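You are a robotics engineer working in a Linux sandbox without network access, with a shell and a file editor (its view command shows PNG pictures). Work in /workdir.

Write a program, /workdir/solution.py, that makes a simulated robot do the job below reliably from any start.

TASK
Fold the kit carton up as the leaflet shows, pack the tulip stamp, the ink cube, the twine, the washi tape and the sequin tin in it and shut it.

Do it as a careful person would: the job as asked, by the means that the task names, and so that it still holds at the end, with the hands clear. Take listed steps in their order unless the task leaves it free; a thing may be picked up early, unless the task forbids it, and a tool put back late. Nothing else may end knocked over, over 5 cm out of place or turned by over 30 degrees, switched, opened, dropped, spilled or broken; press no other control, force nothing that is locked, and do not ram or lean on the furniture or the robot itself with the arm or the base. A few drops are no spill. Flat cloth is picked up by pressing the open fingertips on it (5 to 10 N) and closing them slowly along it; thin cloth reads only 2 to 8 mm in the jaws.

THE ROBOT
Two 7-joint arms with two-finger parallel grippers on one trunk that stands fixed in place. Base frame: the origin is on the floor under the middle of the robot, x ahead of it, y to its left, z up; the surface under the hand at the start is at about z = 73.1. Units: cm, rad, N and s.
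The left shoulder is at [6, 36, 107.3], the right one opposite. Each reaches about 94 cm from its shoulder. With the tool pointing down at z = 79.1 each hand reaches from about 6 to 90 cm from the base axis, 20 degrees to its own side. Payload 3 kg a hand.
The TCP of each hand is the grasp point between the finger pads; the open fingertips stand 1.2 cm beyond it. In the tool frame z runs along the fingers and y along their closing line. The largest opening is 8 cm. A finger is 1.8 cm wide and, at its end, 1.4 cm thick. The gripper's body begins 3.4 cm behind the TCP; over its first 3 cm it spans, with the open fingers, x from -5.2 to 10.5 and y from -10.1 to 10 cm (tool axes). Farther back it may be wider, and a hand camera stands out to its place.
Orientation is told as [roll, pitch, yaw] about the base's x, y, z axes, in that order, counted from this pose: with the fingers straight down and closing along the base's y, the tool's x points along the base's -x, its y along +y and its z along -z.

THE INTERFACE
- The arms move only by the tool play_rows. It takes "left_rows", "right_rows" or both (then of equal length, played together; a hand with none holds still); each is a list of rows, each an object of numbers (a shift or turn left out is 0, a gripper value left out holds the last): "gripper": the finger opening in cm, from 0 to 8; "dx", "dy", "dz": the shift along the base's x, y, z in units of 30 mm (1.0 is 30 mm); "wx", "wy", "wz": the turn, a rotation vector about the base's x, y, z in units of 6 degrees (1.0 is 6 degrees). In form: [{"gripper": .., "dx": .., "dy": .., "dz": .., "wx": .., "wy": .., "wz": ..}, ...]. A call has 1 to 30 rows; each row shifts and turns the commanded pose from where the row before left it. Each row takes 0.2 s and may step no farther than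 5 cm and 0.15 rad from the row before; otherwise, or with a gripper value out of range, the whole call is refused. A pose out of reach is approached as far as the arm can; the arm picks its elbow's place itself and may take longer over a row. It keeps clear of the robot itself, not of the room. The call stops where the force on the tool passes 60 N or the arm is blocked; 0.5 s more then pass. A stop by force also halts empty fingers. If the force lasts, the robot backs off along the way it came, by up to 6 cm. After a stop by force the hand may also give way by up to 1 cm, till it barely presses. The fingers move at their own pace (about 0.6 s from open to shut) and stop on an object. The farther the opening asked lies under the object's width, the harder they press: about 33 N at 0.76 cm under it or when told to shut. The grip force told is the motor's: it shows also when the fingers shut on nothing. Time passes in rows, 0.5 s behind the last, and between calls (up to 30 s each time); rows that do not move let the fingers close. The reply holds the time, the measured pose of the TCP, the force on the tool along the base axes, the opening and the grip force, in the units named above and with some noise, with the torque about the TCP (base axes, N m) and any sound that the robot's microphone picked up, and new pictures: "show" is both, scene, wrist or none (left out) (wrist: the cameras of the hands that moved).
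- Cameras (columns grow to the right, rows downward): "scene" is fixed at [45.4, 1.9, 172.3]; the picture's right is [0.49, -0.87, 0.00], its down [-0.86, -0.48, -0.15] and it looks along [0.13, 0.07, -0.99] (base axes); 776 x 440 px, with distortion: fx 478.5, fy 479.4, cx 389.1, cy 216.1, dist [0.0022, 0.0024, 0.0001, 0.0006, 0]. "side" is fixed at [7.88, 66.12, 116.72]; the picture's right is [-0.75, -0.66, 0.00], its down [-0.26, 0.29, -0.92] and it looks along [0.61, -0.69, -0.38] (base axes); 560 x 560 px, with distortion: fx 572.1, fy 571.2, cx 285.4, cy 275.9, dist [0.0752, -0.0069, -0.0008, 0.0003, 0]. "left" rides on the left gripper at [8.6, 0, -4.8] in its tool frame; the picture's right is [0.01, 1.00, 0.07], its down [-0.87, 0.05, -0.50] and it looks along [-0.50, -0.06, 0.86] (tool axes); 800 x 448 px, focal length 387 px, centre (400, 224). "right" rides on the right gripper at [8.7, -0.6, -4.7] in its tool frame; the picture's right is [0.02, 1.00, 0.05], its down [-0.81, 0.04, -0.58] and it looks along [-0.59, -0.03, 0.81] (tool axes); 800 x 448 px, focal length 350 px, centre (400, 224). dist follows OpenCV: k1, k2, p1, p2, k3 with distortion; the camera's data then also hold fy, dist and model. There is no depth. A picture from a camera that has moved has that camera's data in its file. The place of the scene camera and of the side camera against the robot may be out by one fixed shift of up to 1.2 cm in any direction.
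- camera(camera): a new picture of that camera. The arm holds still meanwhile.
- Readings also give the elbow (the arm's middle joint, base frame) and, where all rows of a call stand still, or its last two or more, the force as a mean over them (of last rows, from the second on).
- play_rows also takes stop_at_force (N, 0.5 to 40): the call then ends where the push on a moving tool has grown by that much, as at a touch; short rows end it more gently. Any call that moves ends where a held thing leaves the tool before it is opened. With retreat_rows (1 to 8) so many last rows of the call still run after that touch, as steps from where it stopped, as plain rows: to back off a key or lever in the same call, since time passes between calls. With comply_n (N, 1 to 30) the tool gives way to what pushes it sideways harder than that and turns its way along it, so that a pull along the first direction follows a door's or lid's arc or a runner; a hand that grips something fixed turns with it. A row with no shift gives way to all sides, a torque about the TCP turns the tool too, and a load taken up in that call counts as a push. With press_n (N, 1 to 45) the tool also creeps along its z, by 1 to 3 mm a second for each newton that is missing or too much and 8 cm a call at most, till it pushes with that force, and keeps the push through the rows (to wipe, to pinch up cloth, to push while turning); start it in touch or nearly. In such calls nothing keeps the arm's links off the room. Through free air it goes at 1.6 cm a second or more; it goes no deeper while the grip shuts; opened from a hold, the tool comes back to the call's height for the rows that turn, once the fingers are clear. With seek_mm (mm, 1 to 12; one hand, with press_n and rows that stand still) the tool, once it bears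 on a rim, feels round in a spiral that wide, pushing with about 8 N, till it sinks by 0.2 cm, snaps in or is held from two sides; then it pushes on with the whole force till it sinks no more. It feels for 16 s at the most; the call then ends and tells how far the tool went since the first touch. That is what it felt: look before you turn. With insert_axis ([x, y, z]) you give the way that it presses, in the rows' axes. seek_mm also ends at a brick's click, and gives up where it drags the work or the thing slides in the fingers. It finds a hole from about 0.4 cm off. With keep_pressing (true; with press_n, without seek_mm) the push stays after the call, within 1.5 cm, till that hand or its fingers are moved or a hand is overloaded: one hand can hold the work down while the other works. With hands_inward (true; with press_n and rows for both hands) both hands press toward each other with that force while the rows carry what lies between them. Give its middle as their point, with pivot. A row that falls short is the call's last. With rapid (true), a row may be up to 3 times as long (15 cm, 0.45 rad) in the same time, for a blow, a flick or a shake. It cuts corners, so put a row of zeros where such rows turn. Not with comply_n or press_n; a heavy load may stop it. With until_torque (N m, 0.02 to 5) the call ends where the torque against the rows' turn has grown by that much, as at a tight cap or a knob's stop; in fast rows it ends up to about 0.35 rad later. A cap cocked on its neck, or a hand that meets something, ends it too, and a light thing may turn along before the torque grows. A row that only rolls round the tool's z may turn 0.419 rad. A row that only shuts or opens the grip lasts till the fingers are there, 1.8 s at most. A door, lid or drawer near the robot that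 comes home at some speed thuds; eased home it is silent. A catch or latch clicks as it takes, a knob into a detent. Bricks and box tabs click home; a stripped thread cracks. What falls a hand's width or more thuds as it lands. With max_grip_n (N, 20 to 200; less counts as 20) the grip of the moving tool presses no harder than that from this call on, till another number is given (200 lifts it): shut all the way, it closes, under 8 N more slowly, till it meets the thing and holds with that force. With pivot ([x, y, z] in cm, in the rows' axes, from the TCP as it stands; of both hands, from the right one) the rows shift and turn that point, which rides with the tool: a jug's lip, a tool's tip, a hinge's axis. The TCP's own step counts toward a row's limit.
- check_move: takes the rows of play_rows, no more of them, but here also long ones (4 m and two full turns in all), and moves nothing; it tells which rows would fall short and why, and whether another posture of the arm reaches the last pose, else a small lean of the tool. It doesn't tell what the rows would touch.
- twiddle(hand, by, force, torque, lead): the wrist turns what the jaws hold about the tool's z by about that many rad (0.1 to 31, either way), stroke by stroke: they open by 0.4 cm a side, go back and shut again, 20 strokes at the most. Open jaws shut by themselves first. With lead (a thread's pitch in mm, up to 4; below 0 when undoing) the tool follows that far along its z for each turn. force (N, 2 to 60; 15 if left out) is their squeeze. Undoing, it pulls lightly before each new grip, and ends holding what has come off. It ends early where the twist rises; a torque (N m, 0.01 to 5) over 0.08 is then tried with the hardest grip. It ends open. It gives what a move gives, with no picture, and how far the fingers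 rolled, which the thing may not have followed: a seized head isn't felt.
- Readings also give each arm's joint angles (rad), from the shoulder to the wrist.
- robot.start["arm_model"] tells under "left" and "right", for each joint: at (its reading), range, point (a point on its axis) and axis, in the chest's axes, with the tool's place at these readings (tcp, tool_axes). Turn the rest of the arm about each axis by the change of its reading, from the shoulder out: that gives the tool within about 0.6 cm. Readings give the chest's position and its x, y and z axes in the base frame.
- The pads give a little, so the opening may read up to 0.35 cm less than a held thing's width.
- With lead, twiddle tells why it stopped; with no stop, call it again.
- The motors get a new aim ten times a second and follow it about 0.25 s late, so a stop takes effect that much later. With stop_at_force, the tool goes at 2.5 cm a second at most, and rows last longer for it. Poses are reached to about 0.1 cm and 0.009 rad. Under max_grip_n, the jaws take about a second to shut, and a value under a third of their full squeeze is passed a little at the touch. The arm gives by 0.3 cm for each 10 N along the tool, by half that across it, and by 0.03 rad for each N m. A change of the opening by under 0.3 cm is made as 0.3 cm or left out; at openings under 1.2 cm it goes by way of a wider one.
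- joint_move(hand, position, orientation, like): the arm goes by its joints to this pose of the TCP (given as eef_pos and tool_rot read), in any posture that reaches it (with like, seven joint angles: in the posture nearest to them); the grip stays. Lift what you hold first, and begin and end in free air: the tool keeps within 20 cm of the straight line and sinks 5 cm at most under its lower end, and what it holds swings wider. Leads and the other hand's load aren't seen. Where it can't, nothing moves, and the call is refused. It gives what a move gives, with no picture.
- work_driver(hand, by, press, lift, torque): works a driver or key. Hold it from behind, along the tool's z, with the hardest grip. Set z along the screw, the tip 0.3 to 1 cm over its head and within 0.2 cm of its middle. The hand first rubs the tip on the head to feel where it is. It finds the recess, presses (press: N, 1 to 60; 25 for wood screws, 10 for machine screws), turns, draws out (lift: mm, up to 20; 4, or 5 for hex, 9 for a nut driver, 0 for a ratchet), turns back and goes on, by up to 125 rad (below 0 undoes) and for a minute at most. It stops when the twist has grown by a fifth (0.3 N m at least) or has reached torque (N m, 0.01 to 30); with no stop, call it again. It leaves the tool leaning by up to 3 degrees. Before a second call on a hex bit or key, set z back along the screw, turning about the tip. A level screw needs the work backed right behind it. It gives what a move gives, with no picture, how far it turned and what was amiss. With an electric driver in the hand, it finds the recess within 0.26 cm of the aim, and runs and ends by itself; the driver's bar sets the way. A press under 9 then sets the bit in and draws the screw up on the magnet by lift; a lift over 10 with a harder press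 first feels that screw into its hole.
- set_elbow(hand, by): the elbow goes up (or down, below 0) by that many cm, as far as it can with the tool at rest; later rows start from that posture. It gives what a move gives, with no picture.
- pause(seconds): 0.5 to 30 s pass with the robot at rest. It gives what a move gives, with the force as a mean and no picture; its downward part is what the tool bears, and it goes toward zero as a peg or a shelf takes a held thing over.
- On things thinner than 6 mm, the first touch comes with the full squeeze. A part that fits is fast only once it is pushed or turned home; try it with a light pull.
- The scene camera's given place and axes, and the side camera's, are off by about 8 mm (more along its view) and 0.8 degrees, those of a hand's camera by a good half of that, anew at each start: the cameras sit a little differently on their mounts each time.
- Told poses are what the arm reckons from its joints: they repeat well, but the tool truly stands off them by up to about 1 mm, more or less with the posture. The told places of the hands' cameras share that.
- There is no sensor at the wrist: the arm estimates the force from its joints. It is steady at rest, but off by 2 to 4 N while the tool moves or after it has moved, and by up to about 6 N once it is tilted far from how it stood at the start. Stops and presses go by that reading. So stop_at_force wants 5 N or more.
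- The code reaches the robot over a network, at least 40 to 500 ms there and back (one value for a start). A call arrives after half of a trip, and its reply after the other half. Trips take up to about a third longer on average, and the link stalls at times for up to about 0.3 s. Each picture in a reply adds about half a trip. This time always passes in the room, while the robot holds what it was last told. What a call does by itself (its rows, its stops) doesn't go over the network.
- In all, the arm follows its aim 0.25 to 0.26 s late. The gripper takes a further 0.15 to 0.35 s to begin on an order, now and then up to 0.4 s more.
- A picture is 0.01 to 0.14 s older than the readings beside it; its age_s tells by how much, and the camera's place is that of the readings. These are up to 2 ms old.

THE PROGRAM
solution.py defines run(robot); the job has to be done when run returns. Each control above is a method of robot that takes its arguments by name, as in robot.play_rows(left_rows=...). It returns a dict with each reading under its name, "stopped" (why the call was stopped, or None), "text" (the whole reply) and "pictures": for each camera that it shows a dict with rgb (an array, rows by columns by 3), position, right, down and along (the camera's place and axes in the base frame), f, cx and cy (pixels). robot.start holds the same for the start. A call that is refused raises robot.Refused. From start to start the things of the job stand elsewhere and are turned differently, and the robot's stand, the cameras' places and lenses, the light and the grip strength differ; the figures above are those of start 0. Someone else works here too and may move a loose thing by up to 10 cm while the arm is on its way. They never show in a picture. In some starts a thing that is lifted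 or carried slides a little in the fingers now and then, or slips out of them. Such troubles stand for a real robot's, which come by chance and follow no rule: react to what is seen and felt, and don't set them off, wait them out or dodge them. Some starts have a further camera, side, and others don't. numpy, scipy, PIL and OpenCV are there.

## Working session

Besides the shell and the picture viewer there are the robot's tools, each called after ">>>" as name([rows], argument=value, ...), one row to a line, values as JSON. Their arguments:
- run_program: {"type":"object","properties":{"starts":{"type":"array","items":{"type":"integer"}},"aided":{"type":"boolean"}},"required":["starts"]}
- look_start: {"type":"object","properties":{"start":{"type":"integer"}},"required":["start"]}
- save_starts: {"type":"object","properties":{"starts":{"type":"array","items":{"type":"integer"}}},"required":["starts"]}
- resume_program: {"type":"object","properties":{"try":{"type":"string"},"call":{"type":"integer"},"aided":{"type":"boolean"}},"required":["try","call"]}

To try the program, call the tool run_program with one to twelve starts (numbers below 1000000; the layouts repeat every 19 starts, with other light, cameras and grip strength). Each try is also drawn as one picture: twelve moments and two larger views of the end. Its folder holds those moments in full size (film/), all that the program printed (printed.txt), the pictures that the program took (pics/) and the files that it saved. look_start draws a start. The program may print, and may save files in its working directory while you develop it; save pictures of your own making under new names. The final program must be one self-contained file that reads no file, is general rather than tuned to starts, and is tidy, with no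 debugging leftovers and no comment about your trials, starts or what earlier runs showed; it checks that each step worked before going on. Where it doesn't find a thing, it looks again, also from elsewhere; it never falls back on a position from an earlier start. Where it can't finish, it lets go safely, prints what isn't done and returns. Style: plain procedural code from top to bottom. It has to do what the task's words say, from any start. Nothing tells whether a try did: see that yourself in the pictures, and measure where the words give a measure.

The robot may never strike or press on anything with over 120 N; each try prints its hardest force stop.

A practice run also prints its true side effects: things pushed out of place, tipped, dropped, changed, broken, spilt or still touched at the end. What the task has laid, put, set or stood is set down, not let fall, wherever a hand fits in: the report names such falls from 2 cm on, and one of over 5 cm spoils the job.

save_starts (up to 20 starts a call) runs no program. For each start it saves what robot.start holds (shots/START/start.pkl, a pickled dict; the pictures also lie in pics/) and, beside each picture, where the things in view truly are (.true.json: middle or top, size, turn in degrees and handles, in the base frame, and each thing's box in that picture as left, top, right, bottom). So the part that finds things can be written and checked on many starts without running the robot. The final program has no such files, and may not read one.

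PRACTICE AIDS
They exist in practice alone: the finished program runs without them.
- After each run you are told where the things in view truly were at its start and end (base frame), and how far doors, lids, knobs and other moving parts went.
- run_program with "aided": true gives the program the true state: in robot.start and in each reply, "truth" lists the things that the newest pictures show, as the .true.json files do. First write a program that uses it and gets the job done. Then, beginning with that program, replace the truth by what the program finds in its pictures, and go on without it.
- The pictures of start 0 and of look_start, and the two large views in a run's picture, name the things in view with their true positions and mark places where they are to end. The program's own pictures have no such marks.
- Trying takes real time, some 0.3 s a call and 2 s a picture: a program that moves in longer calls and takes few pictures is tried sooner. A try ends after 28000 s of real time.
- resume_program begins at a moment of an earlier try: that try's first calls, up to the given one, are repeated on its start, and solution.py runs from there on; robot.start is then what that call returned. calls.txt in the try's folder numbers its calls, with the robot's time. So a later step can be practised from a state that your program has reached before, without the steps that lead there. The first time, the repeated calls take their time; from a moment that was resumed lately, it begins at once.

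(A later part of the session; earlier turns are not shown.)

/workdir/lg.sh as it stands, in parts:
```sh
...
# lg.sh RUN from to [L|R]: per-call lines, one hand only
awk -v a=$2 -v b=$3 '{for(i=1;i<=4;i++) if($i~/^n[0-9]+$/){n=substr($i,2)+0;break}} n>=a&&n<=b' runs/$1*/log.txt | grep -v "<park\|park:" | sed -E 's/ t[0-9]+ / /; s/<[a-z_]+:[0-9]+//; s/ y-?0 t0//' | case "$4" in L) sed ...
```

>>> run_program(starts=[200,201,202,203,204,205,206,207,208,209], aided=true)

```text
start 200: the program ran to its end; ended at 1715 s after 657 calls; force stops 0; side effects: none; picture: runs/066_start200/film.png
truly, at the start (base frame, cm): kit carton middle [62.2, -15.5, 73.9], turned 2.0 degrees; tulip stamp middle [81.2, 10.5, 74.8], turned -124.0 degrees; kit carton inside top [62.2, -15.3, 74.1], turned 2.0 degrees; ink cube middle [89.6, 18.3, 74.7], turned 170.0 degrees; twine middle [80.8, -23.4, 74.8], turned -123.0 degrees; washi tape middle [83.3, -18.3, 74.6], turned -99.0 degrees; sequin tin middle [79.3, 17.9, 74.6], turned -111.0 degrees; model book chest middle [44.3, -73.1, 75.3], turned -143.0 degrees; model desk top middle [48.8, -59.9, 74.3], turned -86.0 degrees; model tulip middle [53.3, -49.3, 77.3], turned -81.0 degrees; model drawer unit middle [60.8, -58.1, 76.7], turned -53.0 degrees; model floor middle [65.2, -78.5, 74.6], turned -96.0 degrees; wall rack middle [60.4, -45.3, 75.1], turned -81.0 degrees; model window wall middle [62.4, -42.5, 80.0], turned 9.0 degrees; model clock wall middle [66.5, -47.2, 80.0], turned 9.0 degrees; model drawer unit middle [71.7, -58.1, 76.7], turned -69.0 degrees
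truly, at the end (base frame, cm): kit carton middle [59.1, -8.6, 73.9], turned 0.0 degrees; tulip stamp middle [54.7, -8.5, 75.1], turned -91.0 degrees; kit carton inside top [59.1, -8.4, 74.1], turned 0.0 degrees; ink cube middle [59.5, -8.5, 75.0], turned -180.0 degrees; twine middle [63.5, -8.5, 75.1], turned -123.0 degrees; washi tape middle [59.0, -13.5, 74.9], turned -24.0 degrees; sequin tin middle [59.1, -3.6, 74.9], turned -170.0 degrees; model tulip middle [53.3, -49.3, 77.3], turned -81.0 degrees; model desk top middle [48.8, -59.9, 74.3], turned -86.0 degrees; model window wall middle [62.4, -42.5, 80.0], turned 9.0 degrees; model drawer unit middle [60.8, -58.1, 76.7], turned -53.0 degrees; model clock wall middle [66.5, -47.2, 80.0], turned 9.0 degrees; model book chest middle [44.3, -73.1, 75.3], turned -143.0 degrees; wall rack middle [60.4, -45.3, 75.1], turned -81.0 degrees; model drawer unit middle [71.7, -58.1, 76.7], turned -69.0 degrees
truly, parts that move: kit carton left front ear turns from 90 (shut) to 0 (open) degrees: -0 at the start, -51.7 to 154.5 on the way, 89.6 at the end; kit carton left back ear turns from 90 (shut) to 0 (open) degrees: 0 at the start, -51.6 to 154.7 on the way, 89.5 at the end; kit carton left lid wing turns from 90 (shut) to 0 (open) degrees: 0 at the start, 0 to 163.4 on the way, 97.3 at the end; kit carton back wall turns from 90 (shut) to 0 (open) degrees: -0 at the start, -1.6 to 90.5 on the way, 87.5 at the end; kit carton lid turns from 90 (shut) to 0 (open) degrees: 0 at the start, -3 to 91.8 on the way, 91.8 at the end; kit carton left side turns from 90 (shut) to 0 (open) degrees: -0 at the start, -0 to 152.7 on the way, 89.9 at the end; kit carton right back ear turns from 90 (shut) to 0 (open) degrees: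 0 at the start, -41.8 to 151.5 on the way, 89.4 at the end; kit carton right lid wing turns from 90 (shut) to 0 (open) degrees: 0 at the start, 0 to 160.3 on the way, 95.4 at the end
The carton is folded, packed and shut.

start 201: the program ran to its end; ended at 1188 s after 441 calls; force stops 5, the hardest at 67 N; side effects: none; picture: runs/066_start201/film.png
truly, at the start (base frame, cm): kit carton middle [62.0, -15.3, 73.3], turned -22.0 degrees; tulip stamp middle [76.5, 23.5, 74.1], turned 86.0 degrees; kit carton inside top [62.0, -15.1, 73.4], turned -22.0 degrees; ink cube middle [87.9, 4.9, 74.1], turned -126.0 degrees; twine middle [79.3, -13.0, 74.2], turned -74.0 degrees; washi tape middle [75.9, -34.9, 74.0], turned -101.0 degrees; sequin tin middle [74.4, -26.8, 74.1], turned 152.0 degrees; model tulip middle [56.7, -44.1, 76.6], turned -109.0 degrees; model window wall middle [67.7, -42.4, 79.2], turned -19.0 degrees; kit carton left lid wing middle [61.3, 9.0, 73.3], turned to 0.0 degrees (shut 90.0, open 0.0); kit carton left back ear middle [56.2, -0.9, 73.3], turned to -0.0 degrees (shut 90.0, open 0.0); kit carton inner wall middle [55.6, -31.0, 73.3], turned to 0.0 degrees (shut 90.0, open 0.0); model clock wall middle [69.1, -48.3, 79.2], turned -19.0 degrees; kit carton wall top middle [56.7, -28.4, 73.3], turned to 0.0 degrees (shut 90.0, open 0.0); wall rack middle [64.7, -43.9, 74.4], turned -109.0 degrees; kit carton front wall middle [57.7, -25.7, 73.3], turned to 0.0 degrees (shut 90.0, open 0.0)
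truly, at the end (base frame, cm): kit carton middle [62.9, -1.2, 73.3], turned -2.0 degrees; tulip stamp middle [82.5, 22.0, 74.1], turned 176.0 degrees; kit carton inside top [62.9, -1.0, 73.4], turned -2.0 degrees; ink cube middle [82.4, 36.7, 74.1], turned -9.0 degrees; twine middle [81.5, -18.8, 74.2], turned -88.0 degrees; washi tape middle [80.9, -36.6, 74.0], turned -42.0 degrees; sequin tin middle [82.4, -28.4, 74.1], turned 158.0 degrees; kit carton wall top middle [62.6, -9.6, 78.4], turned to 93.5 degrees (shut 90.0, open 0.0); kit carton front wall middle [62.6, -9.9, 75.8], turned to 89.5 degrees (shut 90.0, open 0.0); kit carton inner wall middle [62.6, -9.2, 75.8], turned to 85.6 degrees (shut 90.0, open 0.0); kit carton right front ear middle [67.8, -9.7, 75.8], turned to 89.6 degrees (shut 90.0, open 0.0); kit carton left front ear middle [57.4, -9.4, 75.8], turned to 89.6 degrees (shut 90.0, open 0.0); kit carton lid middle [63.6, 20.7, 73.3], turned to 0.0 degrees (shut 90.0, open 0.0); kit carton left back ear middle [57.9, 7.2, 75.8], turned to 90.9 degrees (shut 90.0, open 0.0); kit carton right back ear middle [68.5, 7.0, 75.8], turned to 88.9 degrees (shut 90.0, open 0.0); kit carton back wall middle [63.3, 10.0, 73.3], turned to -0.0 degrees (shut 90.0, open 0.0)
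truly, parts that move: kit carton left lid wing turns from 90 (shut) to 0 (open) degrees: 0 at the start, 0 to 0.1 on the way, 0.1 at the end; kit carton left back ear turns from 90 (shut) to 0 (open) degrees: -0 at the start, -45.3 to 152.9 on the way, 90.9 at the end; kit carton inner wall turns from 90 (shut) to 0 (open) degrees: 0 at the start, 0 to 109.8 on the way, 85.6 at the end; kit carton wall top turns from 90 (shut) to 0 (open) degrees: 0 at the start, 0 to 96.9 on the way, 93.5 at the end; kit carton front wall turns from 90 (shut) to 0 (open) degrees: 0 at the start, 0 to 90.7 on the way, 89.5 at the end; kit carton right front ear turns from 90 (shut) to 0 (open) degrees: 0 at the start, -48.2 to 150.9 on the way, 89.6 at the end; kit carton left front ear turns from 90 (shut) to 0 (open) degrees: 0 at the start, -45.4 to 153.4 on the way, 89.6 at the end; kit carton back wall turns from 90 (shut) to 0 (open) degrees: -0.1 at the start, -0.7 to 1.7 on the way, -0 at the end
lay_out: the sequin tin was not gripped
lock_front: stopped in row 3 (right hand): the force on the tool passed its limit at 60 N (the readings are from after the stop); the commanded pose is now the measured one
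lock_front: stopped in row 29 (right hand): the force on the tool passed its limit at 66 N (the readings are from after the stop); the commanded pose is now the measured one
lock_front: stopped in row 27 (right hand): the force on the tool passed its limit at 62 N (the readings are from after the stop); the commanded pose is now the measured one
lock_front: stopped in row 29 (right hand): the force on the tool passed its limit at 67 N (the readings are from after the stop); the commanded pose is now the measured one
lock_front: stopped in row 27 (right hand): the force on the tool passed its limit at 60 N (the readings are from after the stop); the commanded pose is now the measured one
Not done: lock_front, raise_back, fold_wings, fold_flap, raise_back, pack, shut

start 202: the program ran to its end; ended at 402 s after 126 calls; force stops 0; side effects: none; picture: runs/066_start202/film.png
truly, at the start (base frame, cm): kit carton middle [48.6, -9.0, 73.7], turned -5.0 degrees; tulip stamp middle [66.7, -0.7, 74.5], turned 62.0 degrees; kit carton inside top [48.6, -8.8, 73.8], turned -5.0 degrees; ink cube middle [68.5, -25.5, 74.5], turned -46.0 degrees; twine middle [73.1, -17.3, 74.6], turned 88.0 degrees; washi tape middle [78.7, -42.9, 74.4], turned -64.0 degrees; sequin tin middle [65.8, 10.1, 74.5], turned 70.0 degrees; kit carton right lid wing middle [60.1, 12.4, 73.7], turned to 0.0 degrees (shut 90.0, open 0.0); model window wall middle [55.3, -47.5, 79.7], turned 16.0 degrees; model clock wall middle [59.9, -51.6, 79.7], turned 16.0 degrees; kit carton lid flap middle [51.2, 23.1, 73.7], turned to 0.0 degrees (shut 90.0, open 0.0); kit carton lid middle [50.4, 12.9, 73.7], turned to 0.0 degrees (shut 90.0, open 0.0); kit carton right back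 ear middle [60.2, 1.3, 73.7], turned to 0.0 degrees (shut 90.0, open 0.0); model tulip middle [47.1, -55.2, 77.1], turned -74.0 degrees; wall rack middle [53.7, -50.4, 74.8], turned -74.0 degrees; kit carton inner wall middle [47.2, -25.9, 73.7], turned to 0.0 degrees (shut 90.0, open 0.0)
truly, at the end (base frame, cm): kit carton middle [50.4, 2.2, 73.7], turned -2.0 degrees; tulip stamp middle [74.5, -3.0, 74.5], turned 1.0 degrees; kit carton inside top [50.4, 2.4, 73.8], turned -2.0 degrees; ink cube middle [68.5, -25.5, 74.5], turned -46.0 degrees; twine middle [73.1, -17.3, 74.6], turned 88.0 degrees; washi tape middle [78.7, -42.9, 74.4], turned -64.0 degrees; sequin tin middle [74.6, 5.4, 74.5], turned 71.0 degrees; model tulip middle [47.1, -55.2, 77.1], turned -74.0 degrees; model window wall middle [55.3, -47.5, 79.7], turned 16.0 degrees; model clock wall middle [59.9, -51.6, 79.7], turned 16.0 degrees; wall rack middle [53.7, -50.4, 74.8], turned -74.0 degrees; model drawer unit middle [52.0, -67.5, 76.5], turned -98.0 degrees; model desk top middle [39.8, -68.9, 74.0], turned -105.0 degrees; model drawer unit middle [61.9, -63.2, 76.5], turned -65.0 degrees; kit carton lid flap middle [51.6, 34.4, 73.7], turned to 0.0 degrees (shut 90.0, open 0.0); kit carton left lid wing middle [41.6, 24.8, 73.7], turned to 0.0 degrees (shut 90.0, open 0.0)
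truly, parts that move: kit carton right lid wing turns from 90 (shut) to 0 (open) degrees: 0 at the start, 0 to 0 on the way, -0 at the end; kit carton lid flap turns from 90 (shut) to 0 (open) degrees: 0 at the start, 0 to 0 on the way, 0 at the end; kit carton lid turns from 90 (shut) to 0 (open) degrees: 0 at the start, 0 to 0 on the way, -0 at the end; kit carton right back ear turns from 90 (shut) to 0 (open) degrees: 0 at the start, 0 to 0 on the way, 0 at the end; kit carton inner wall turns from 90 (shut) to 0 (open) degrees: 0 at the start, 0 to 0 on the way, 0 at the end; kit carton wall top turns from 90 (shut) to 0 (open) degrees: -0 at the start, -0 to -0 on the way, 0 at the end; kit carton front wall turns from 90 (shut) to 0 (open) degrees: -0 at the start, -0 to -0 on the way, -0 at the end; kit carton right front ear turns from 90 (shut) to 0 (open) degrees: -0 at the start, -0 to -0 on the way, 0 at the end
lay_out: the sequin tin was not gripped
lay_out: the hands cannot get at the blank
lay_out: the hands cannot get at the blank
lay_out: the hands cannot get at the blank
lay_out: the hands cannot get at the blank
Not done: lay_out, raise_sides, fold_front_ears, fold_back_ears, raise_front, lock_front, raise_back, fold_wings, fold_flap, raise_back, pack, shut

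start 203: the program ran to its end; ended at 1619 s after 644 calls; force stops 0; side effects: none; picture: runs/066_start203/film.png
truly, at the start (base frame, cm): kit carton middle [57.2, -1.2, 73.4], turned -9.0 degrees; tulip stamp middle [81.4, 0.3, 74.3], turned 153.0 degrees; kit carton inside top [57.3, -1.1, 73.6], turned -9.0 degrees; ink cube middle [78.8, 13.1, 74.2], turned -39.0 degrees; twine middle [71.6, -18.4, 74.3], turned -81.0 degrees; washi tape middle [80.9, -32.5, 74.1], turned 16.0 degrees; sequin tin middle [77.4, -5.0, 74.2], turned -159.0 degrees; kit carton lid middle [60.6, 20.4, 73.4], turned to 0.0 degrees (shut 90.0, open 0.0); kit carton lid flap middle [62.1, 30.5, 73.4], turned to 0.0 degrees (shut 90.0, open 0.0); kit carton left lid wing middle [51.0, 22.2, 73.4], turned to 0.0 degrees (shut 90.0, open 0.0); model window wall middle [62.9, -45.0, 79.6], turned -15.0 degrees; kit carton right lid wing middle [70.2, 19.3, 73.4], turned to 0.0 degrees (shut 90.0, open 0.0); model tulip middle [51.6, -47.4, 76.9], turned -105.0 degrees; kit carton back wall middle [58.9, 9.8, 73.4], turned to -0.0 degrees (shut 90.0, open 0.0); kit carton inner wall middle [54.7, -18.0, 73.4], turned to 0.0 degrees (shut 90.0, open 0.0); kit carton left back ear middle [48.4, 11.4, 73.4], turned to 0.0 degrees (shut 90.0, open 0.0)
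truly, at the end (base frame, cm): kit carton middle [55.3, -8.4, 73.4], turned 0.0 degrees; tulip stamp middle [51.0, -8.2, 74.6], turned 180.0 degrees; kit carton inside top [55.3, -8.3, 73.6], turned 0.0 degrees; ink cube middle [55.6, -8.1, 74.5], turned 0.0 degrees; twine middle [59.8, -8.0, 74.6], turned -106.0 degrees; washi tape middle [55.3, -12.7, 74.4], turned 106.0 degrees; sequin tin middle [55.3, -3.0, 74.5], turned -84.0 degrees; model tulip middle [51.6, -47.4, 76.9], turned -105.0 degrees; model desk top middle [47.0, -62.8, 73.8], turned -100.0 degrees; model drawer unit middle [54.3, -63.5, 76.1], turned -35.0 degrees; model window wall middle [62.9, -45.0, 79.6], turned -15.0 degrees; model clock wall middle [64.8, -51.0, 79.6], turned -15.0 degrees; wall rack middle [59.9, -46.7, 74.6], turned -105.0 degrees; model book chest middle [45.5, -76.7, 74.8], turned -100.0 degrees; model drawer unit middle [70.0, -63.3, 76.1], turned -98.0 degrees
truly, parts that move: kit carton lid turns from 90 (shut) to 0 (open) degrees: 0 at the start, -2.4 to 91.3 on the way, 91.3 at the end; kit carton lid flap turns from 90 (shut) to 0 (open) degrees: 0 at the start, 0 to 107.1 on the way, 88.2 at the end; kit carton left lid wing turns from 90 (shut) to 0 (open) degrees: 0 at the start, 0 to 162.6 on the way, 96.8 at the end; kit carton right lid wing turns from 90 (shut) to 0 (open) degrees: 0 at the start, 0 to 162.5 on the way, 96.7 at the end; kit carton back wall turns from 90 (shut) to 0 (open) degrees: -0 at the start, -1.1 to 90.5 on the way, 87.5 at the end; kit carton inner wall turns from 90 (shut) to 0 (open) degrees: 0 at the start, 0 to 108.9 on the way, 89.4 at the end; kit carton left back ear turns from 90 (shut) to 0 (open) degrees: 0 at the start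, -61.7 to 151.1 on the way, 89.5 at the end; kit carton wall top turns from 90 (shut) to 0 (open) degrees: -0 at the start, -0 to 97.1 on the way, 89.8 at the end
lay_out: the tulip stamp was not gripped
The carton is folded, packed and shut.

start 204: the program ran to its end; ended at 1993 s after 705 calls; force stops 1, the hardest at 88 N; side effects: none; picture: runs/066_start204/film.png
truly, at the start (base frame, cm): kit carton middle [56.4, -1.9, 72.9], turned -24.0 degrees; tulip stamp middle [71.8, -24.0, 73.8], turned -68.0 degrees; kit carton inside top [56.4, -1.7, 73.1], turned -24.0 degrees; ink cube middle [75.3, 19.5, 74.0], turned -163.0 degrees; twine middle [82.5, 30.5, 73.8], turned 109.0 degrees; washi tape middle [73.6, 7.7, 74.0], turned -146.0 degrees; sequin tin middle [79.5, -4.3, 73.6], turned -112.0 degrees; model window wall middle [70.3, -32.4, 79.2], turned -9.0 degrees; model tulip middle [59.2, -36.1, 76.4], turned -99.0 degrees; model clock wall middle [72.8, -38.3, 79.2], turned -9.0 degrees; wall rack middle [67.4, -34.4, 74.1], turned -99.0 degrees; kit carton right front ear middle [61.5, -16.5, 72.9], turned to 0.0 degrees (shut 90.0, open 0.0); kit carton inner wall middle [49.4, -17.3, 72.9], turned to -0.0 degrees (shut 90.0, open 0.0); kit carton wall top middle [50.6, -14.7, 72.9], turned to -0.0 degrees (shut 90.0, open 0.0); kit carton front wall middle [51.7, -12.1, 72.9], turned to -0.0 degrees (shut 90.0, open 0.0); model drawer unit middle [66.3, -51.4, 75.8], turned -127.0 degrees
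truly, at the end (base frame, cm): kit carton middle [55.1, -1.8, 72.9], turned 0.0 degrees; tulip stamp middle [50.8, -1.1, 74.1], turned -1.0 degrees; kit carton inside top [55.1, -1.6, 73.1], turned 0.0 degrees; ink cube middle [55.5, -1.1, 74.0], turned -180.0 degrees; twine middle [59.8, -1.2, 74.1], turned 139.0 degrees; washi tape middle [55.2, -5.9, 74.0], turned -177.0 degrees; sequin tin middle [55.2, 4.2, 73.9], turned -67.0 degrees; model desk top middle [54.7, -53.9, 73.3], turned -101.0 degrees; model tulip middle [59.2, -36.1, 76.4], turned -99.0 degrees; model drawer unit middle [66.3, -51.4, 75.8], turned -127.0 degrees; model book chest middle [57.9, -72.6, 74.4], turned -129.0 degrees; model clock wall middle [72.8, -38.3, 79.2], turned -9.0 degrees
truly, parts that move: kit carton right front ear turns from 90 (shut) to 0 (open) degrees: 0 at the start, -53.7 to 151.8 on the way, 89.6 at the end; kit carton inner wall turns from 90 (shut) to 0 (open) degrees: -0 at the start, -0 to 109.5 on the way, 90 at the end; kit carton wall top turns from 90 (shut) to 0 (open) degrees: -0 at the start, -0 to 97.6 on the way, 89.2 at the end; kit carton front wall turns from 90 (shut) to 0 (open) degrees: -0 at the start, -0 to 90.6 on the way, 89.4 at the end; kit carton left back ear turns from 90 (shut) to 0 (open) degrees: 0 at the start, -62.1 to 154.5 on the way, 89.4 at the end; kit carton left lid wing turns from 90 (shut) to 0 (open) degrees: 0 at the start, 0 to 165.3 on the way, 97.3 at the end; kit carton left side turns from 90 (shut) to 0 (open) degrees: -0 at the start, -0 to 155.7 on the way, 89.6 at the end; kit carton back wall turns from 90 (shut) to 0 (open) degrees: -0 at the start, -1.4 to 90.5 on the way, 87.4 at the end
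lock_front: stopped in row 2 (right hand): the force on the tool passed its limit at 88 N (the readings are from after the stop); the commanded pose is now the measured one
The carton is folded, packed and shut.

start 205: the program ran to its end; ended at 4476 s after 792 calls; force stops 0; side effects: none; picture: runs/066_start205/film.png
truly, at the start (base frame, cm): kit carton middle [60.9, -8.4, 73.0], turned -10.0 degrees; tulip stamp middle [73.7, 23.8, 74.1], turned 10.0 degrees; kit carton inside top [60.9, -8.3, 73.1], turned -10.0 degrees; ink cube middle [72.1, 16.2, 74.1], turned 84.0 degrees; twine middle [75.7, -20.3, 73.8], turned -6.0 degrees; washi tape middle [80.2, 3.7, 73.7], turned -167.0 degrees; sequin tin middle [80.4, -3.1, 73.8], turned 9.0 degrees; kit carton left lid wing middle [55.3, 15.2, 73.0], turned to 0.0 degrees (shut 90.0, open 0.0); kit carton left front ear middle [48.4, -17.6, 73.0], turned to -0.0 degrees (shut 90.0, open 0.0); model tulip middle [56.4, -39.0, 76.4], turned -94.0 degrees; kit carton inner wall middle [57.9, -25.1, 73.0], turned to 0.0 degrees (shut 90.0, open 0.0); kit carton wall top middle [58.4, -22.3, 73.0], turned to 0.0 degrees (shut 90.0, open 0.0); kit carton front wall middle [58.9, -19.5, 73.0], turned to -0.0 degrees (shut 90.0, open 0.0); model window wall middle [67.0, -34.5, 79.1], turned -4.0 degrees; kit carton lid flap middle [66.6, 23.2, 73.0], turned to -0.0 degrees (shut 90.0, open 0.0); kit carton left back ear middle [52.4, 4.5, 73.0], turned to 0.0 degrees (shut 90.0, open 0.0)
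truly, at the end (base frame, cm): kit carton middle [60.9, -8.5, 73.0], turned -10.0 degrees; tulip stamp middle [74.6, 31.5, 73.8], turned 0.0 degrees; kit carton inside top [61.0, -8.3, 73.1], turned -10.0 degrees; ink cube middle [74.0, 37.4, 73.8], turned 29.0 degrees; twine middle [75.7, -20.3, 73.8], turned -6.0 degrees; washi tape middle [80.2, 3.7, 73.7], turned -167.0 degrees; sequin tin middle [80.4, -3.1, 73.8], turned 9.0 degrees; model tulip middle [56.4, -39.0, 76.4], turned -94.0 degrees; model desk top middle [53.3, -53.1, 73.3], turned -102.0 degrees; model drawer unit middle [62.3, -46.9, 75.9], turned -66.0 degrees; model book chest middle [52.2, -74.3, 74.4], turned -101.0 degrees; model window wall middle [67.0, -34.5, 79.1], turned -4.0 degrees; model clock wall middle [70.0, -40.1, 79.1], turned -4.0 degrees; wall rack middle [64.4, -36.7, 74.2], turned -94.0 degrees; model drawer unit middle [71.0, -50.6, 75.9], turned -73.0 degrees; model floor middle [67.0, -66.8, 73.7], turned -89.0 degrees
truly, parts that move: kit carton left lid wing turns from 90 (shut) to 0 (open) degrees: 0 at the start, 0 to 0 on the way, 0 at the end; kit carton left front ear turns from 90 (shut) to 0 (open) degrees: -0 at the start, -0 to -0 on the way, 0 at the end; kit carton inner wall turns from 90 (shut) to 0 (open) degrees: 0 at the start, 0 to 0 on the way, -0 at the end; kit carton wall top turns from 90 (shut) to 0 (open) degrees: 0 at the start, 0 to 0 on the way, -0 at the end; kit carton front wall turns from 90 (shut) to 0 (open) degrees: -0 at the start, -0 to -0 on the way, 0 at the end; kit carton lid flap turns from 90 (shut) to 0 (open) degrees: -0 at the start, -0 to -0 on the way, 0 at the end; kit carton left back ear turns from 90 (shut) to 0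 (open) degrees: 0 at the start, 0 to 0 on the way, 0 at the end; kit carton left side turns from 90 (shut) to 0 (open) degrees: -0 at the start, -0 to -0 on the way, 0 at the end
lay_out: the washi tape was not seen clearly
lay_out: not found: washi tape
lay_out: the washi tape was not seen clearly
lay_out: not found: washi tape
lay_out: the washi tape was not seen clearly
Not done: lay_out, raise_sides, fold_front_ears, fold_back_ears, raise_front, lock_front, raise_back, fold_wings, fold_flap, raise_back, pack, shut

start 206: the program ran to its end; ended at 636 s after 245 calls; force stops 0; side effects: none; picture: runs/066_start206/film.png
truly, at the start (base frame, cm): kit carton middle [61.0, 16.9, 72.5], turned -171.0 degrees; tulip stamp middle [78.9, -1.9, 73.3], turned -134.0 degrees; kit carton inside top [61.0, 16.7, 72.6], turned -171.0 degrees; ink cube middle [77.2, 16.4, 73.3], turned -179.0 degrees; twine middle [78.2, 25.9, 73.3], turned -143.0 degrees; washi tape middle [84.1, -16.2, 73.2], turned -7.0 degrees; sequin tin middle [77.2, 32.3, 73.2], turned -99.0 degrees; kit carton wall top middle [58.7, 30.8, 72.5], turned to -0.0 degrees (shut 90.0, open 0.0); kit carton inner wall middle [58.2, 33.6, 72.5], turned to -0.0 degrees (shut 90.0, open 0.0); kit carton front wall middle [59.2, 28.0, 72.5], turned to -0.0 degrees (shut 90.0, open 0.0); kit carton left front ear middle [69.7, 29.7, 72.5], turned to -0.0 degrees (shut 90.0, open 0.0); kit carton right front ear middle [48.6, 26.3, 72.5], turned to -0.0 degrees (shut 90.0, open 0.0); kit carton left side middle [71.6, 18.6, 72.5], turned to -0.0 degrees (shut 90.0, open 0.0); kit carton right side middle [50.4, 15.2, 72.5], turned to -0.0 degrees (shut 90.0, open 0.0); model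 desk top middle [58.5, -53.7, 72.8], turned -112.0 degrees; model book chest middle [57.4, -70.9, 74.0], turned -90.0 degrees
truly, at the end (base frame, cm): kit carton middle [61.1, 19.5, 72.5], turned 107.0 degrees; tulip stamp middle [47.1, -23.5, 73.3], turned -174.0 degrees; kit carton inside top [60.9, 19.4, 72.6], turned 107.0 degrees; ink cube middle [53.1, -23.1, 73.3], turned 138.0 degrees; twine middle [52.0, 55.4, 73.3], turned 113.0 degrees; washi tape middle [81.1, -14.0, 73.2], turned -8.0 degrees; sequin tin middle [59.6, 52.0, 73.2], turned -54.0 degrees; model tulip middle [60.1, -41.0, 76.0], turned -56.0 degrees; model desk top middle [58.5, -53.7, 72.8], turned -112.0 degrees; model book chest middle [57.4, -70.9, 74.0], turned -90.0 degrees; model drawer unit middle [69.0, -53.9, 75.2], turned -112.0 degrees; kit carton right back ear middle [47.3, 26.5, 72.5], turned to -0.0 degrees (shut 90.0, open 0.0); model window wall middle [65.7, -30.7, 78.8], turned 34.0 degrees; kit carton right side middle [57.9, 29.7, 72.5], turned to -0.0 degrees (shut 90.0, open 0.0); wall rack middle [65.0, -34.2, 73.7], turned -56.0 degrees; kit carton right lid wing middle [36.9, 22.3, 72.5], turned to 0.0 degrees (shut 90.0, open 0.0)
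truly, parts that move: kit carton wall top turns from 90 (shut) to 0 (open) degrees: -0 at the start, -0 to -0 on the way, -0 at the end; kit carton inner wall turns from 90 (shut) to 0 (open) degrees: -0 at the start, -0 to -0 on the way, 0 at the end; kit carton front wall turns from 90 (shut) to 0 (open) degrees: -0 at the start, -0 to -0 on the way, 0 at the end; kit carton left front ear turns from 90 (shut) to 0 (open) degrees: -0 at the start, -0 to 0.1 on the way, 0.1 at the end; kit carton right front ear turns from 90 (shut) to 0 (open) degrees: -0 at the start, -0 to -0 on the way, 0 at the end; kit carton left side turns from 90 (shut) to 0 (open) degrees: -0 at the start, -0 to -0 on the way, 0 at the end; kit carton right side turns from 90 (shut) to 0 (open) degrees: -0 at the start, -0 to -0 on the way, -0 at the end; kit carton back wall turns from 90 (shut) to 0 (open) degrees: -0 at the start, -0 to 0.2 on the way, 0 at the end
lay_out: the hands cannot get at the blank
lay_out: the hands cannot get at the blank
lay_out: the hands cannot get at the blank
lay_out: the hands cannot get at the blank
lay_out: the hands cannot get at the blank
Not done: lay_out, raise_sides, fold_front_ears, fold_back_ears, raise_front, lock_front, raise_back, fold_wings, fold_flap, raise_back, pack, shut

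start 207: the program ran to its end; ended at 1708 s after 671 calls; force stops 0; side effects: none; picture: runs/066_start207/film.png
truly, at the start (base frame, cm): kit carton middle [59.1, -3.4, 73.7], turned 37.0 degrees; tulip stamp middle [83.1, 6.8, 74.6], turned 166.0 degrees; kit carton inside top [59.0, -3.3, 73.9], turned 37.0 degrees; ink cube middle [80.4, -4.9, 74.6], turned 170.0 degrees; twine middle [74.9, 26.5, 74.6], turned -70.0 degrees; washi tape middle [81.8, -14.4, 74.4], turned -175.0 degrees; sequin tin middle [77.0, 19.8, 74.5], turned -107.0 degrees; kit carton right lid wing middle [53.4, 20.2, 73.7], turned to 0.0 degrees (shut 90.0, open 0.0); kit carton left front ear middle [57.3, -18.8, 73.7], turned to -0.0 degrees (shut 90.0, open 0.0); kit carton lid middle [45.9, 14.1, 73.7], turned to -0.0 degrees (shut 90.0, open 0.0); kit carton inner wall middle [69.3, -17.0, 73.7], turned to -0.0 degrees (shut 90.0, open 0.0); kit carton wall top middle [67.6, -14.7, 73.7], turned to -0.0 degrees (shut 90.0, open 0.0); kit carton lid flap middle [39.8, 22.3, 73.7], turned to 0.0 degrees (shut 90.0, open 0.0); kit carton front wall middle [65.8, -12.4, 73.7], turned to -0.0 degrees (shut 90.0, open 0.0); model window wall middle [73.0, -40.3, 79.7], turned -12.0 degrees; kit carton right back ear middle [60.9, 12.0, 73.7], turned to 0.0 degrees (shut 90.0, open 0.0)
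truly, at the end (base frame, cm): kit carton middle [55.1, -6.6, 73.7], turned 0.0 degrees; tulip stamp middle [50.7, -6.6, 74.9], turned 180.0 degrees; kit carton inside top [55.1, -6.4, 73.9], turned 0.0 degrees; ink cube middle [55.2, -6.4, 74.9], turned 180.0 degrees; twine middle [59.7, -6.6, 74.9], turned -56.0 degrees; washi tape middle [55.0, -11.2, 74.7], turned -114.0 degrees; sequin tin middle [55.1, -1.5, 74.8], turned 178.0 degrees; model desk top middle [46.6, -61.8, 74.1], turned -79.0 degrees; model drawer unit middle [57.8, -50.2, 76.5], turned -63.0 degrees; model tulip middle [62.3, -43.4, 77.1], turned -102.0 degrees; model book chest middle [53.2, -70.8, 75.2], turned -132.0 degrees; model window wall middle [73.0, -40.3, 79.7], turned -12.0 degrees; model clock wall middle [75.2, -46.0, 79.7], turned -12.0 degrees; wall rack middle [70.2, -42.1, 74.9], turned -102.0 degrees
truly, parts that move: kit carton right lid wing turns from 90 (shut) to 0 (open) degrees: 0 at the start, 0 to 161.6 on the way, 95.7 at the end; kit carton left front ear turns from 90 (shut) to 0 (open) degrees: -0 at the start, -58.6 to 152.2 on the way, 89.6 at the end; kit carton lid turns from 90 (shut) to 0 (open) degrees: -0 at the start, -2.4 to 91.7 on the way, 91.7 at the end; kit carton inner wall turns from 90 (shut) to 0 (open) degrees: -0 at the start, -0 to 109.9 on the way, 89.8 at the end; kit carton wall top turns from 90 (shut) to 0 (open) degrees: -0 at the start, -0 to 97.3 on the way, 89.4 at the end; kit carton lid flap turns from 90 (shut) to 0 (open) degrees: 0 at the start, 0 to 100.9 on the way, 87.8 at the end; kit carton front wall turns from 90 (shut) to 0 (open) degrees: -0 at the start, -0 to 90.6 on the way, 89.4 at the end; kit carton right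 back ear turns from 90 (shut) to 0 (open) degrees: 0 at the start, -59 to 151.5 on the way, 89.5 at the end
The carton is folded, packed and shut.

start 208: the program ran to its end; ended at 1682 s after 679 calls; force stops 0; side effects: none; picture: runs/066_start208/film.png
truly, at the start (base frame, cm): kit carton middle [48.1, 4.8, 72.8], turned -5.0 degrees; tulip stamp middle [65.4, 16.1, 73.7], turned 58.0 degrees; kit carton inside top [48.1, 5.0, 73.0], turned -5.0 degrees; ink cube middle [67.5, 8.2, 73.6], turned -33.0 degrees; twine middle [70.2, -3.6, 73.7], turned -40.0 degrees; washi tape middle [63.4, -19.6, 73.6], turned -125.0 degrees; sequin tin middle [73.9, 14.5, 73.6], turned 107.0 degrees; model clock wall middle [57.6, -34.4, 79.0], turned 48.0 degrees; kit carton right front ear middle [57.7, -7.3, 72.8], turned to 0.0 degrees (shut 90.0, open 0.0); model window wall middle [51.3, -33.3, 79.0], turned 48.0 degrees; carton leaflet middle [87.9, -3.6, 85.9], turned -95.0 degrees; kit carton lid flap middle [51.0, 36.9, 72.8], turned to -0.0 degrees (shut 90.0, open 0.0); kit carton inner wall middle [46.6, -12.1, 72.8], turned to 0.0 degrees (shut 90.0, open 0.0); kit carton wall top middle [46.8, -9.2, 72.8], turned to 0.0 degrees (shut 90.0, open 0.0); kit carton right lid wing middle [59.8, 26.1, 72.8], turned to 0.0 degrees (shut 90.0, open 0.0); kit carton lid middle [50.1, 26.7, 72.8], turned to 0.1 degrees (shut 90.0, open 0.0)
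truly, at the end (base frame, cm): kit carton middle [52.2, -1.3, 72.8], turned 0.0 degrees; tulip stamp middle [47.8, -1.3, 74.0], turned 0.0 degrees; kit carton inside top [52.2, -1.1, 73.0], turned 0.0 degrees; ink cube middle [52.7, -1.2, 73.9], turned 0.0 degrees; twine middle [56.7, -1.1, 74.0], turned -40.0 degrees; washi tape middle [52.1, -5.8, 73.9], turned -80.0 degrees; sequin tin middle [52.2, 3.6, 73.9], turned 47.0 degrees; model tulip middle [48.4, -44.5, 76.3], turned -42.0 degrees; model drawer unit middle [51.5, -52.5, 75.6], turned -67.0 degrees; model desk top middle [37.5, -53.5, 73.2], turned -121.0 degrees; model window wall middle [51.3, -33.3, 79.0], turned 48.0 degrees; model book chest middle [38.5, -70.1, 74.3], turned -82.0 degrees; model clock wall middle [57.6, -34.4, 79.0], turned 48.0 degrees; model drawer unit middle [59.4, -45.3, 75.6], turned -85.0 degrees; wall rack middle [51.5, -36.7, 74.0], turned -42.0 degrees; model floor middle [56.3, -70.9, 73.5], turned -80.0 degrees
truly, parts that move: kit carton right front ear turns from 90 (shut) to 0 (open) degrees: 0 at the start, -60.2 to 149.9 on the way, 89.6 at the end; kit carton lid flap turns from 90 (shut) to 0 (open) degrees: -0 at the start, -0 to 101.3 on the way, 88 at the end; kit carton inner wall turns from 90 (shut) to 0 (open) degrees: 0 at the start, 0 to 109.9 on the way, 90 at the end; kit carton wall top turns from 90 (shut) to 0 (open) degrees: 0 at the start, 0 to 89.3 on the way, 89.2 at the end; kit carton right lid wing turns from 90 (shut) to 0 (open) degrees: 0 at the start, 0 to 160.7 on the way, 94.8 at the end; kit carton lid turns from 90 (shut) to 0 (open) degrees: 0.1 at the start, -2.1 to 91.5 on the way, 91.5 at the end; kit carton front wall turns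 from 90 (shut) to 0 (open) degrees: 0 at the start, 0 to 90.7 on the way, 89.4 at the end; kit carton right side turns from 90 (shut) to 0 (open) degrees: -0 at the start, -0 to 155.4 on the way, 89.2 at the end
The carton is folded, packed and shut.

start 209: the program ran to its end; ended at 1680 s after 639 calls; force stops 0; side effects: none; picture: runs/066_start209/film.png
truly, at the start (base frame, cm): kit carton middle [57.8, 1.0, 73.3], turned -15.0 degrees; tulip stamp middle [80.3, -19.2, 74.1], turned 31.0 degrees; kit carton inside top [57.8, 1.2, 73.4], turned -15.0 degrees; ink cube middle [83.8, 30.2, 74.0], turned -174.0 degrees; twine middle [68.0, 35.2, 74.4], turned -81.0 degrees; washi tape middle [76.5, 0.9, 74.1], turned 75.0 degrees; sequin tin middle [74.4, 20.3, 74.3], turned -117.0 degrees; kit carton wall top middle [54.2, -12.6, 73.3], turned to 0.0 degrees (shut 90.0, open 0.0); kit carton front wall middle [54.9, -9.8, 73.3], turned to -0.0 degrees (shut 90.0, open 0.0); kit carton inner wall middle [53.5, -15.4, 73.3], turned to 0.0 degrees (shut 90.0, open 0.0); kit carton left front ear middle [44.6, -7.1, 73.3], turned to -0.0 degrees (shut 90.0, open 0.0); kit carton right front ear middle [65.3, -12.5, 73.3], turned to 0.0 degrees (shut 90.0, open 0.0); kit carton left lid wing middle [54.0, 25.0, 73.3], turned to 0.0 degrees (shut 90.0, open 0.0); kit carton left side middle [47.4, 3.8, 73.3], turned to -0.0 degrees (shut 90.0, open 0.0); kit carton right side middle [68.1, -1.7, 73.3], turned to 0.0 degrees (shut 90.0, open 0.0); kit carton lid middle [63.3, 22.3, 73.3], turned to 0.0 degrees (shut 90.0, open 0.0)
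truly, at the end (base frame, cm): kit carton middle [52.8, -5.1, 73.3], turned 0.0 degrees; tulip stamp middle [48.5, -5.1, 74.4], turned 1.0 degrees; kit carton inside top [52.8, -4.9, 73.4], turned 0.0 degrees; ink cube middle [53.3, -4.9, 74.3], turned 87.0 degrees; twine middle [57.4, -5.0, 74.5], turned -66.0 degrees; washi tape middle [52.8, -10.0, 74.4], turned -1.0 degrees; sequin tin middle [52.8, -0.4, 74.3], turned 152.0 degrees; model desk top middle [51.7, -52.8, 73.6], turned -105.0 degrees; model drawer unit middle [60.8, -46.5, 76.0], turned -67.0 degrees; model book chest middle [53.0, -67.8, 74.7], turned -92.0 degrees; model tulip middle [61.7, -37.6, 76.7], turned -94.0 degrees
truly, parts that move: kit carton wall top turns from 90 (shut) to 0 (open) degrees: 0 at the start, 0 to 98.1 on the way, 89.5 at the end; kit carton front wall turns from 90 (shut) to 0 (open) degrees: -0 at the start, -0.1 to 90.6 on the way, 89.4 at the end; kit carton inner wall turns from 90 (shut) to 0 (open) degrees: 0 at the start, 0 to 109.5 on the way, 89.7 at the end; kit carton left front ear turns from 90 (shut) to 0 (open) degrees: -0 at the start, -57 to 148.6 on the way, 89.6 at the end; kit carton right front ear turns from 90 (shut) to 0 (open) degrees: 0 at the start, -59.7 to 151.3 on the way, 89.6 at the end; kit carton left lid wing turns from 90 (shut) to 0 (open) degrees: 0 at the start, 0 to 161.5 on the way, 95.6 at the end; kit carton left side turns from 90 (shut) to 0 (open) degrees: -0 at the start, -0 to 154.2 on the way, 90.3 at the end; kit carton right side turns from 90 (shut) to 0 (open) degrees: 0 at the start, 0 to 155.2 on the way, 90.1 at the end
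The carton is folded, packed and shut.
```

```bash
cd /workdir && for s in 201 204; do echo == $s; grep -E "lock_front|TROUBLE" runs/066_start$s/log.txt | grep -v "STEP" | sed -E 's/ t[0-9]+ / /; s/<[a-z_]+:[0-9]+//; s/ y-?0 t0//; s/ L\[[^]]*\] F\[[^]]*\] g[0-9.-]+//' | cut -c1-175 | head -30; done
```

```text
== 201
TROUBLE n112 the sequin tin was not gripped
look n335 lock_front seen197 err[0.06,-0.02] y-0.3
  n336 hold_down:957 R[-0.04,-17.91,16.03] F[2,1,2] g5.99 C[-0.1,0.0,0.1]
  n337 hold_down:958 R[-0.18,-17.91,16.02] F[2,1,2] g5.99 C[0.0,0.0,0.1]
look n339 lock_front seen201 err[0.14,-0.06] y-0.3
  n340 roll_inner_wall:1145 R[-0.12,-21.04,13.06] F[3,1,1] g5.99 C[-0.1,0.1,0.1]
  n341 roll_inner_wall:1146 R[-0.15,-11.05,10.37] F[0,-1,2] g5.99 C[-0.1,0.1,0.1] fro=87 top=29 inn=7 tab[-5.87,10.17]
  n342 roll_inner_wall:1146 R[-0.16,-8.35,6.85] F[3,1,5] g5.99 C[-0.1,0.1,0.1] nfe=97 ffe=95 fro=91 top=61 inn=28 tab[-2.88,5.61]
  n343 roll_inner_wall:1148 R[-0.11,-8.16,4.81] F[2,-0,6] g5.99 C[-0.1,0.1,0.1] nfe=94 top=70 inn=55 tab[-3.77,2.53]
  n344 roll_inner_wall:1149 R[-0.14,-7.19,4.75] F[3,0,3] g3.98 C[-0.1,-0.0,0.1] ffe=93 top=75 inn=50 tab[-3.82,2.50]
  n345 lock_front:1167 R[-0.10,-7.52,2.77] F[0,1,6] g3.19 C[-0.0,-0.0,0.1] nfe=90 ffe=90 fro=89 top=97 inn=54 tab[-5.57,0.72]
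  n346 lock_front:1172 R[-0.12,-8.10,3.06] F[2,9,3] g1.46 C[-0.0,-0.0,0.3] y0 t2 top=74 inn=97 bac=2 tab[-7.25,0.35]
  n347 lock_front:1173 R[-0.13,-8.17,2.98] F[1,9,2] g1.37 C[-0.0,-0.0,0.3] y0 t1 top=73 inn=100 tab[-7.37,0.35]
  n348 lock_front:1174 R[-0.11,-8.24,2.58] F[-12,2,36] g1.32 C[-0.0,-0.0,0.1] top=71 inn=103 bac=-0 tab[-7.47,0.34]
  n349 lock_front:1175 R[-0.01,-8.26,2.14] F[-3,13,23] g1.34 C[-0.0,-0.0,0.1] tab[-7.54,0.34]
  n350 lock_front:1176 R[-0.09,-8.57,2.48] F[3,4,-1] g1.65 C[-0.0,-0.1,0.3] y0 t1 inn=107 tab[-7.76,0.33]
  n351 lock_front:1172 R[-0.11,-8.38,2.88] F[1,3,-1] g0.98 C[-0.0,-0.1,0.2] y0 t1 inn=109 tab[-7.92,0.32]
  n352 lock_front:1173 R[-0.10,-8.43,2.86] F[1,4,-1] g0.92 C[-0.0,-0.1,0.3] y0 t1 tab[-8.07,0.31]
  n353 lock_front:1174 R[-0.05,-8.49,2.50] F[-12,-2,36] g0.92 C[-0.0,-0.1,0.1] top=76 inn=104 tab[-8.07,0.25]
  n354 lock_front:1175 R[0.04,-8.65,1.89] F[0,0,2] g1.23 C[0.1,-0.3,0.1] top=91 inn=88 tab[-7.95,0.08] STOP:row 3 (right hand): the force on the tool passed its limit at 60 N 
TROUBLE n354 stopped in row 3 (right hand): the force on the tool passed its limit at 60 N (the readings are from after the stop); the commanded pose is now the me
look n368 lock_front seen162 err[0.29,-0.07] y-0.2 ns=89 !fro=64/90 !top=54/91 !inn=60/88
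  n369 hold_down:957 R[0.15,-17.89,16.00] F[1,1,0] g5.99 C[-0.3,0.1,0.1]
  n370 hold_down:958 R[0.10,-17.91,16.04] F[1,1,0] g5.99 C[-0.1,-0.0,0.1]
look n372 lock_front seen181 err[0.25,-0.02] y-0.3 !fro=64/90 !top=53/91 inn=61
  n373 free_tray:1212 R[-0.05,-17.93,15.99] F[1,2,1] g5.01 C[-0.3,0.0,0.1]
  n374 free_tray:1213 R[0.01,-13.98,9.68] F[3,0,-0] g5.01 C[-0.3,0.0,0.1] tab[-7.95,0.08]
  n375 free_tray:1213 R[0.75,-11.16,6.26] F[1,2,5] g5.01 C[0.2,0.6,0.1] top=93 inn=86 tab[-7.95,0.06] STOP:row 29 (right hand): the force on the tool passed its limit at 66 N 
TROUBLE n375 stopped in row 29 (right hand): the force on the tool passed its limit at 66 N (the readings are from after the stop); the commanded pose is now the m
look n389 lock_front seen173 err[0.20,-0.07] y0.1 ffe=85 !top=82/93 !inn=98/86
== 204
look n306 lock_front seen227 err[-0.00,0.06] y0.5
  n307 hold_down:957 R[0.23,-17.91,16.06] F[1,-0,1] g6.0 C[0.0,-0.1,0.1]
  n308 hold_down:958 R[0.13,-17.87,16.15] F[1,0,0] g6.0 C[0.0,-0.1,0.1]
look n310 lock_front seen222 err[0.01,0.06] y0.5
  n311 roll_inner_wall:1145 R[0.14,-20.95,13.06] F[0,-1,1] g6.0 C[-0.0,-0.1,0.1]
  n312 roll_inner_wall:1146 R[0.09,-10.99,10.41] F[2,-1,3] g6.0 C[-0.0,-0.1,0.1] fro=88 top=31 inn=5 tab[-5.71,10.13]
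  n313 roll_inner_wall:1146 R[0.13,-8.22,6.80] F[-1,1,4] g6.0 C[-0.0,-0.1,0.1] nfe=93 fro=90 top=65 inn=25 tab[-2.87,5.42]
  n314 roll_inner_wall:1148 R[0.20,-7.99,4.83] F[1,-0,5] g6.0 C[-0.0,-0.1,0.1] top=88 inn=31 tab[-3.51,2.66]
  n315 roll_inner_wall:1149 R[0.16,-7.05,4.83] F[1,-1,3] g4.01 C[-0.0,-0.1,0.1] nfe=90 fro=88 top=94 inn=28 tab[-3.69,2.70]
  n316 lock_front:1167 R[0.10,-7.41,2.77] F[1,2,5] g3.24 C[-0.0,-0.1,0.1] ffe=90 fro=90 top=98 inn=52 tab[-5.41,0.73]
  n317 lock_front:1172 R[0.11,-7.84,3.05] F[4,10,3] g2.09 C[-0.0,-0.1,0.3] y-0 t1 top=91 inn=70 tab[-6.41,0.38]
  n318 lock_front:1173 R[0.12,-7.86,3.02] F[3,9,2] g2.06 C[-0.0,-0.1,0.3] y-0 t1 inn=72 tab[-6.46,0.38]
  n319 lock_front:1174 R[0.11,-7.93,2.69] F[-8,2,36] g2.06 C[-0.0,-0.1,0.1] top=88 inn=75 tab[-6.52,0.38]
  n320 lock_front:1175 R[0.12,-7.95,2.67] F[-4,11,34] g2.02 C[-0.0,-0.1,0.1] tab[-6.57,0.38]
  n321 lock_front:1176 R[0.12,-7.96,2.70] F[8,13,2] g1.99 C[-0.0,-0.1,0.1] top=86 inn=78 tab[-6.61,0.38]
  n322 lock_front:1172 R[0.12,-7.96,3.03] F[5,8,0] g1.85 C[-0.0,-0.1,0.3] y-0 t1 top=82 inn=84 tab[-6.81,0.37]
  n323 lock_front:1173 R[0.12,-8.00,3.04] F[5,7,1] g1.75 C[-0.0,-0.1,0.3] y-0 t1 top=80 inn=87 tab[-6.89,0.37]
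  n324 lock_front:1174 R[0.19,-8.07,2.55] F[-7,2,37] g1.7 C[-0.0,-0.1,0.1] top=77 inn=92 tab[-7.01,0.36]
  n325 lock_front:1175 R[0.21,-8.12,2.51] F[-7,8,35] g1.63 C[-0.0,-0.1,0.1] tab[-7.09,0.36]
  n326 lock_front:1176 R[0.01,-8.47,2.51] F[2,3,2] g1.85 C[-0.0,-0.1,0.1] top=71 inn=102 tab[-7.47,0.35]
  n327 lock_front:1172 R[-0.00,-8.34,2.92] F[-1,1,0] g1.06 C[-0.0,-0.1,0.3] y-0 t1 top=70 inn=107 tab[-7.81,0.33]
  n328 lock_front:1173 R[0.01,-8.34,2.96] F[-1,-1,0] g1.01 C[-0.0,-0.1,0.3] y-0 t1 tab[-7.86,0.33]
  n329 lock_front:1174 R[0.10,-8.40,2.35] F[-12,-6,37] g1.01 C[-0.0,-0.1,0.1] inn=110 tab[-7.92,0.33]
  n330 lock_front:1175 R[0.25,-8.37,2.16] F[2,-0,2] g1.3 C[-0.0,-0.1,0.1] inn=107 tab[-7.81,0.33] STOP:row 2 (right hand): the force on the tool passed its limit at 88 N (the 
TROUBLE n330 stopped in row 2 (right hand): the force on the tool passed its limit at 88 N (the readings are from after the stop); the commanded pose is now the me
look n344 lock_front seen165 err[0.00,0.06] y0.4 !fro=65/90 !top=52/70 !inn=59/106
  n345 hold_down:957 R[0.10,-17.95,15.85] F[3,1,2] g6.0 C[-0.0,-0.1,0.1]
  n346 hold_down:958 R[0.05,-17.96,15.97] F[3,1,1] g6.0 C[-0.0,-0.1,0.1]
look n348 lock_front seen165 err[0.02,0.02] y0.3 !fro=65/90 !top=51/70
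  n349 roll_inner_wall:1151 R[-0.06,-9.05,12.12] F[2,-1,-0] g7.99 C[-0.0,-0.0,0.1] tab[-7.71,0.33]
```

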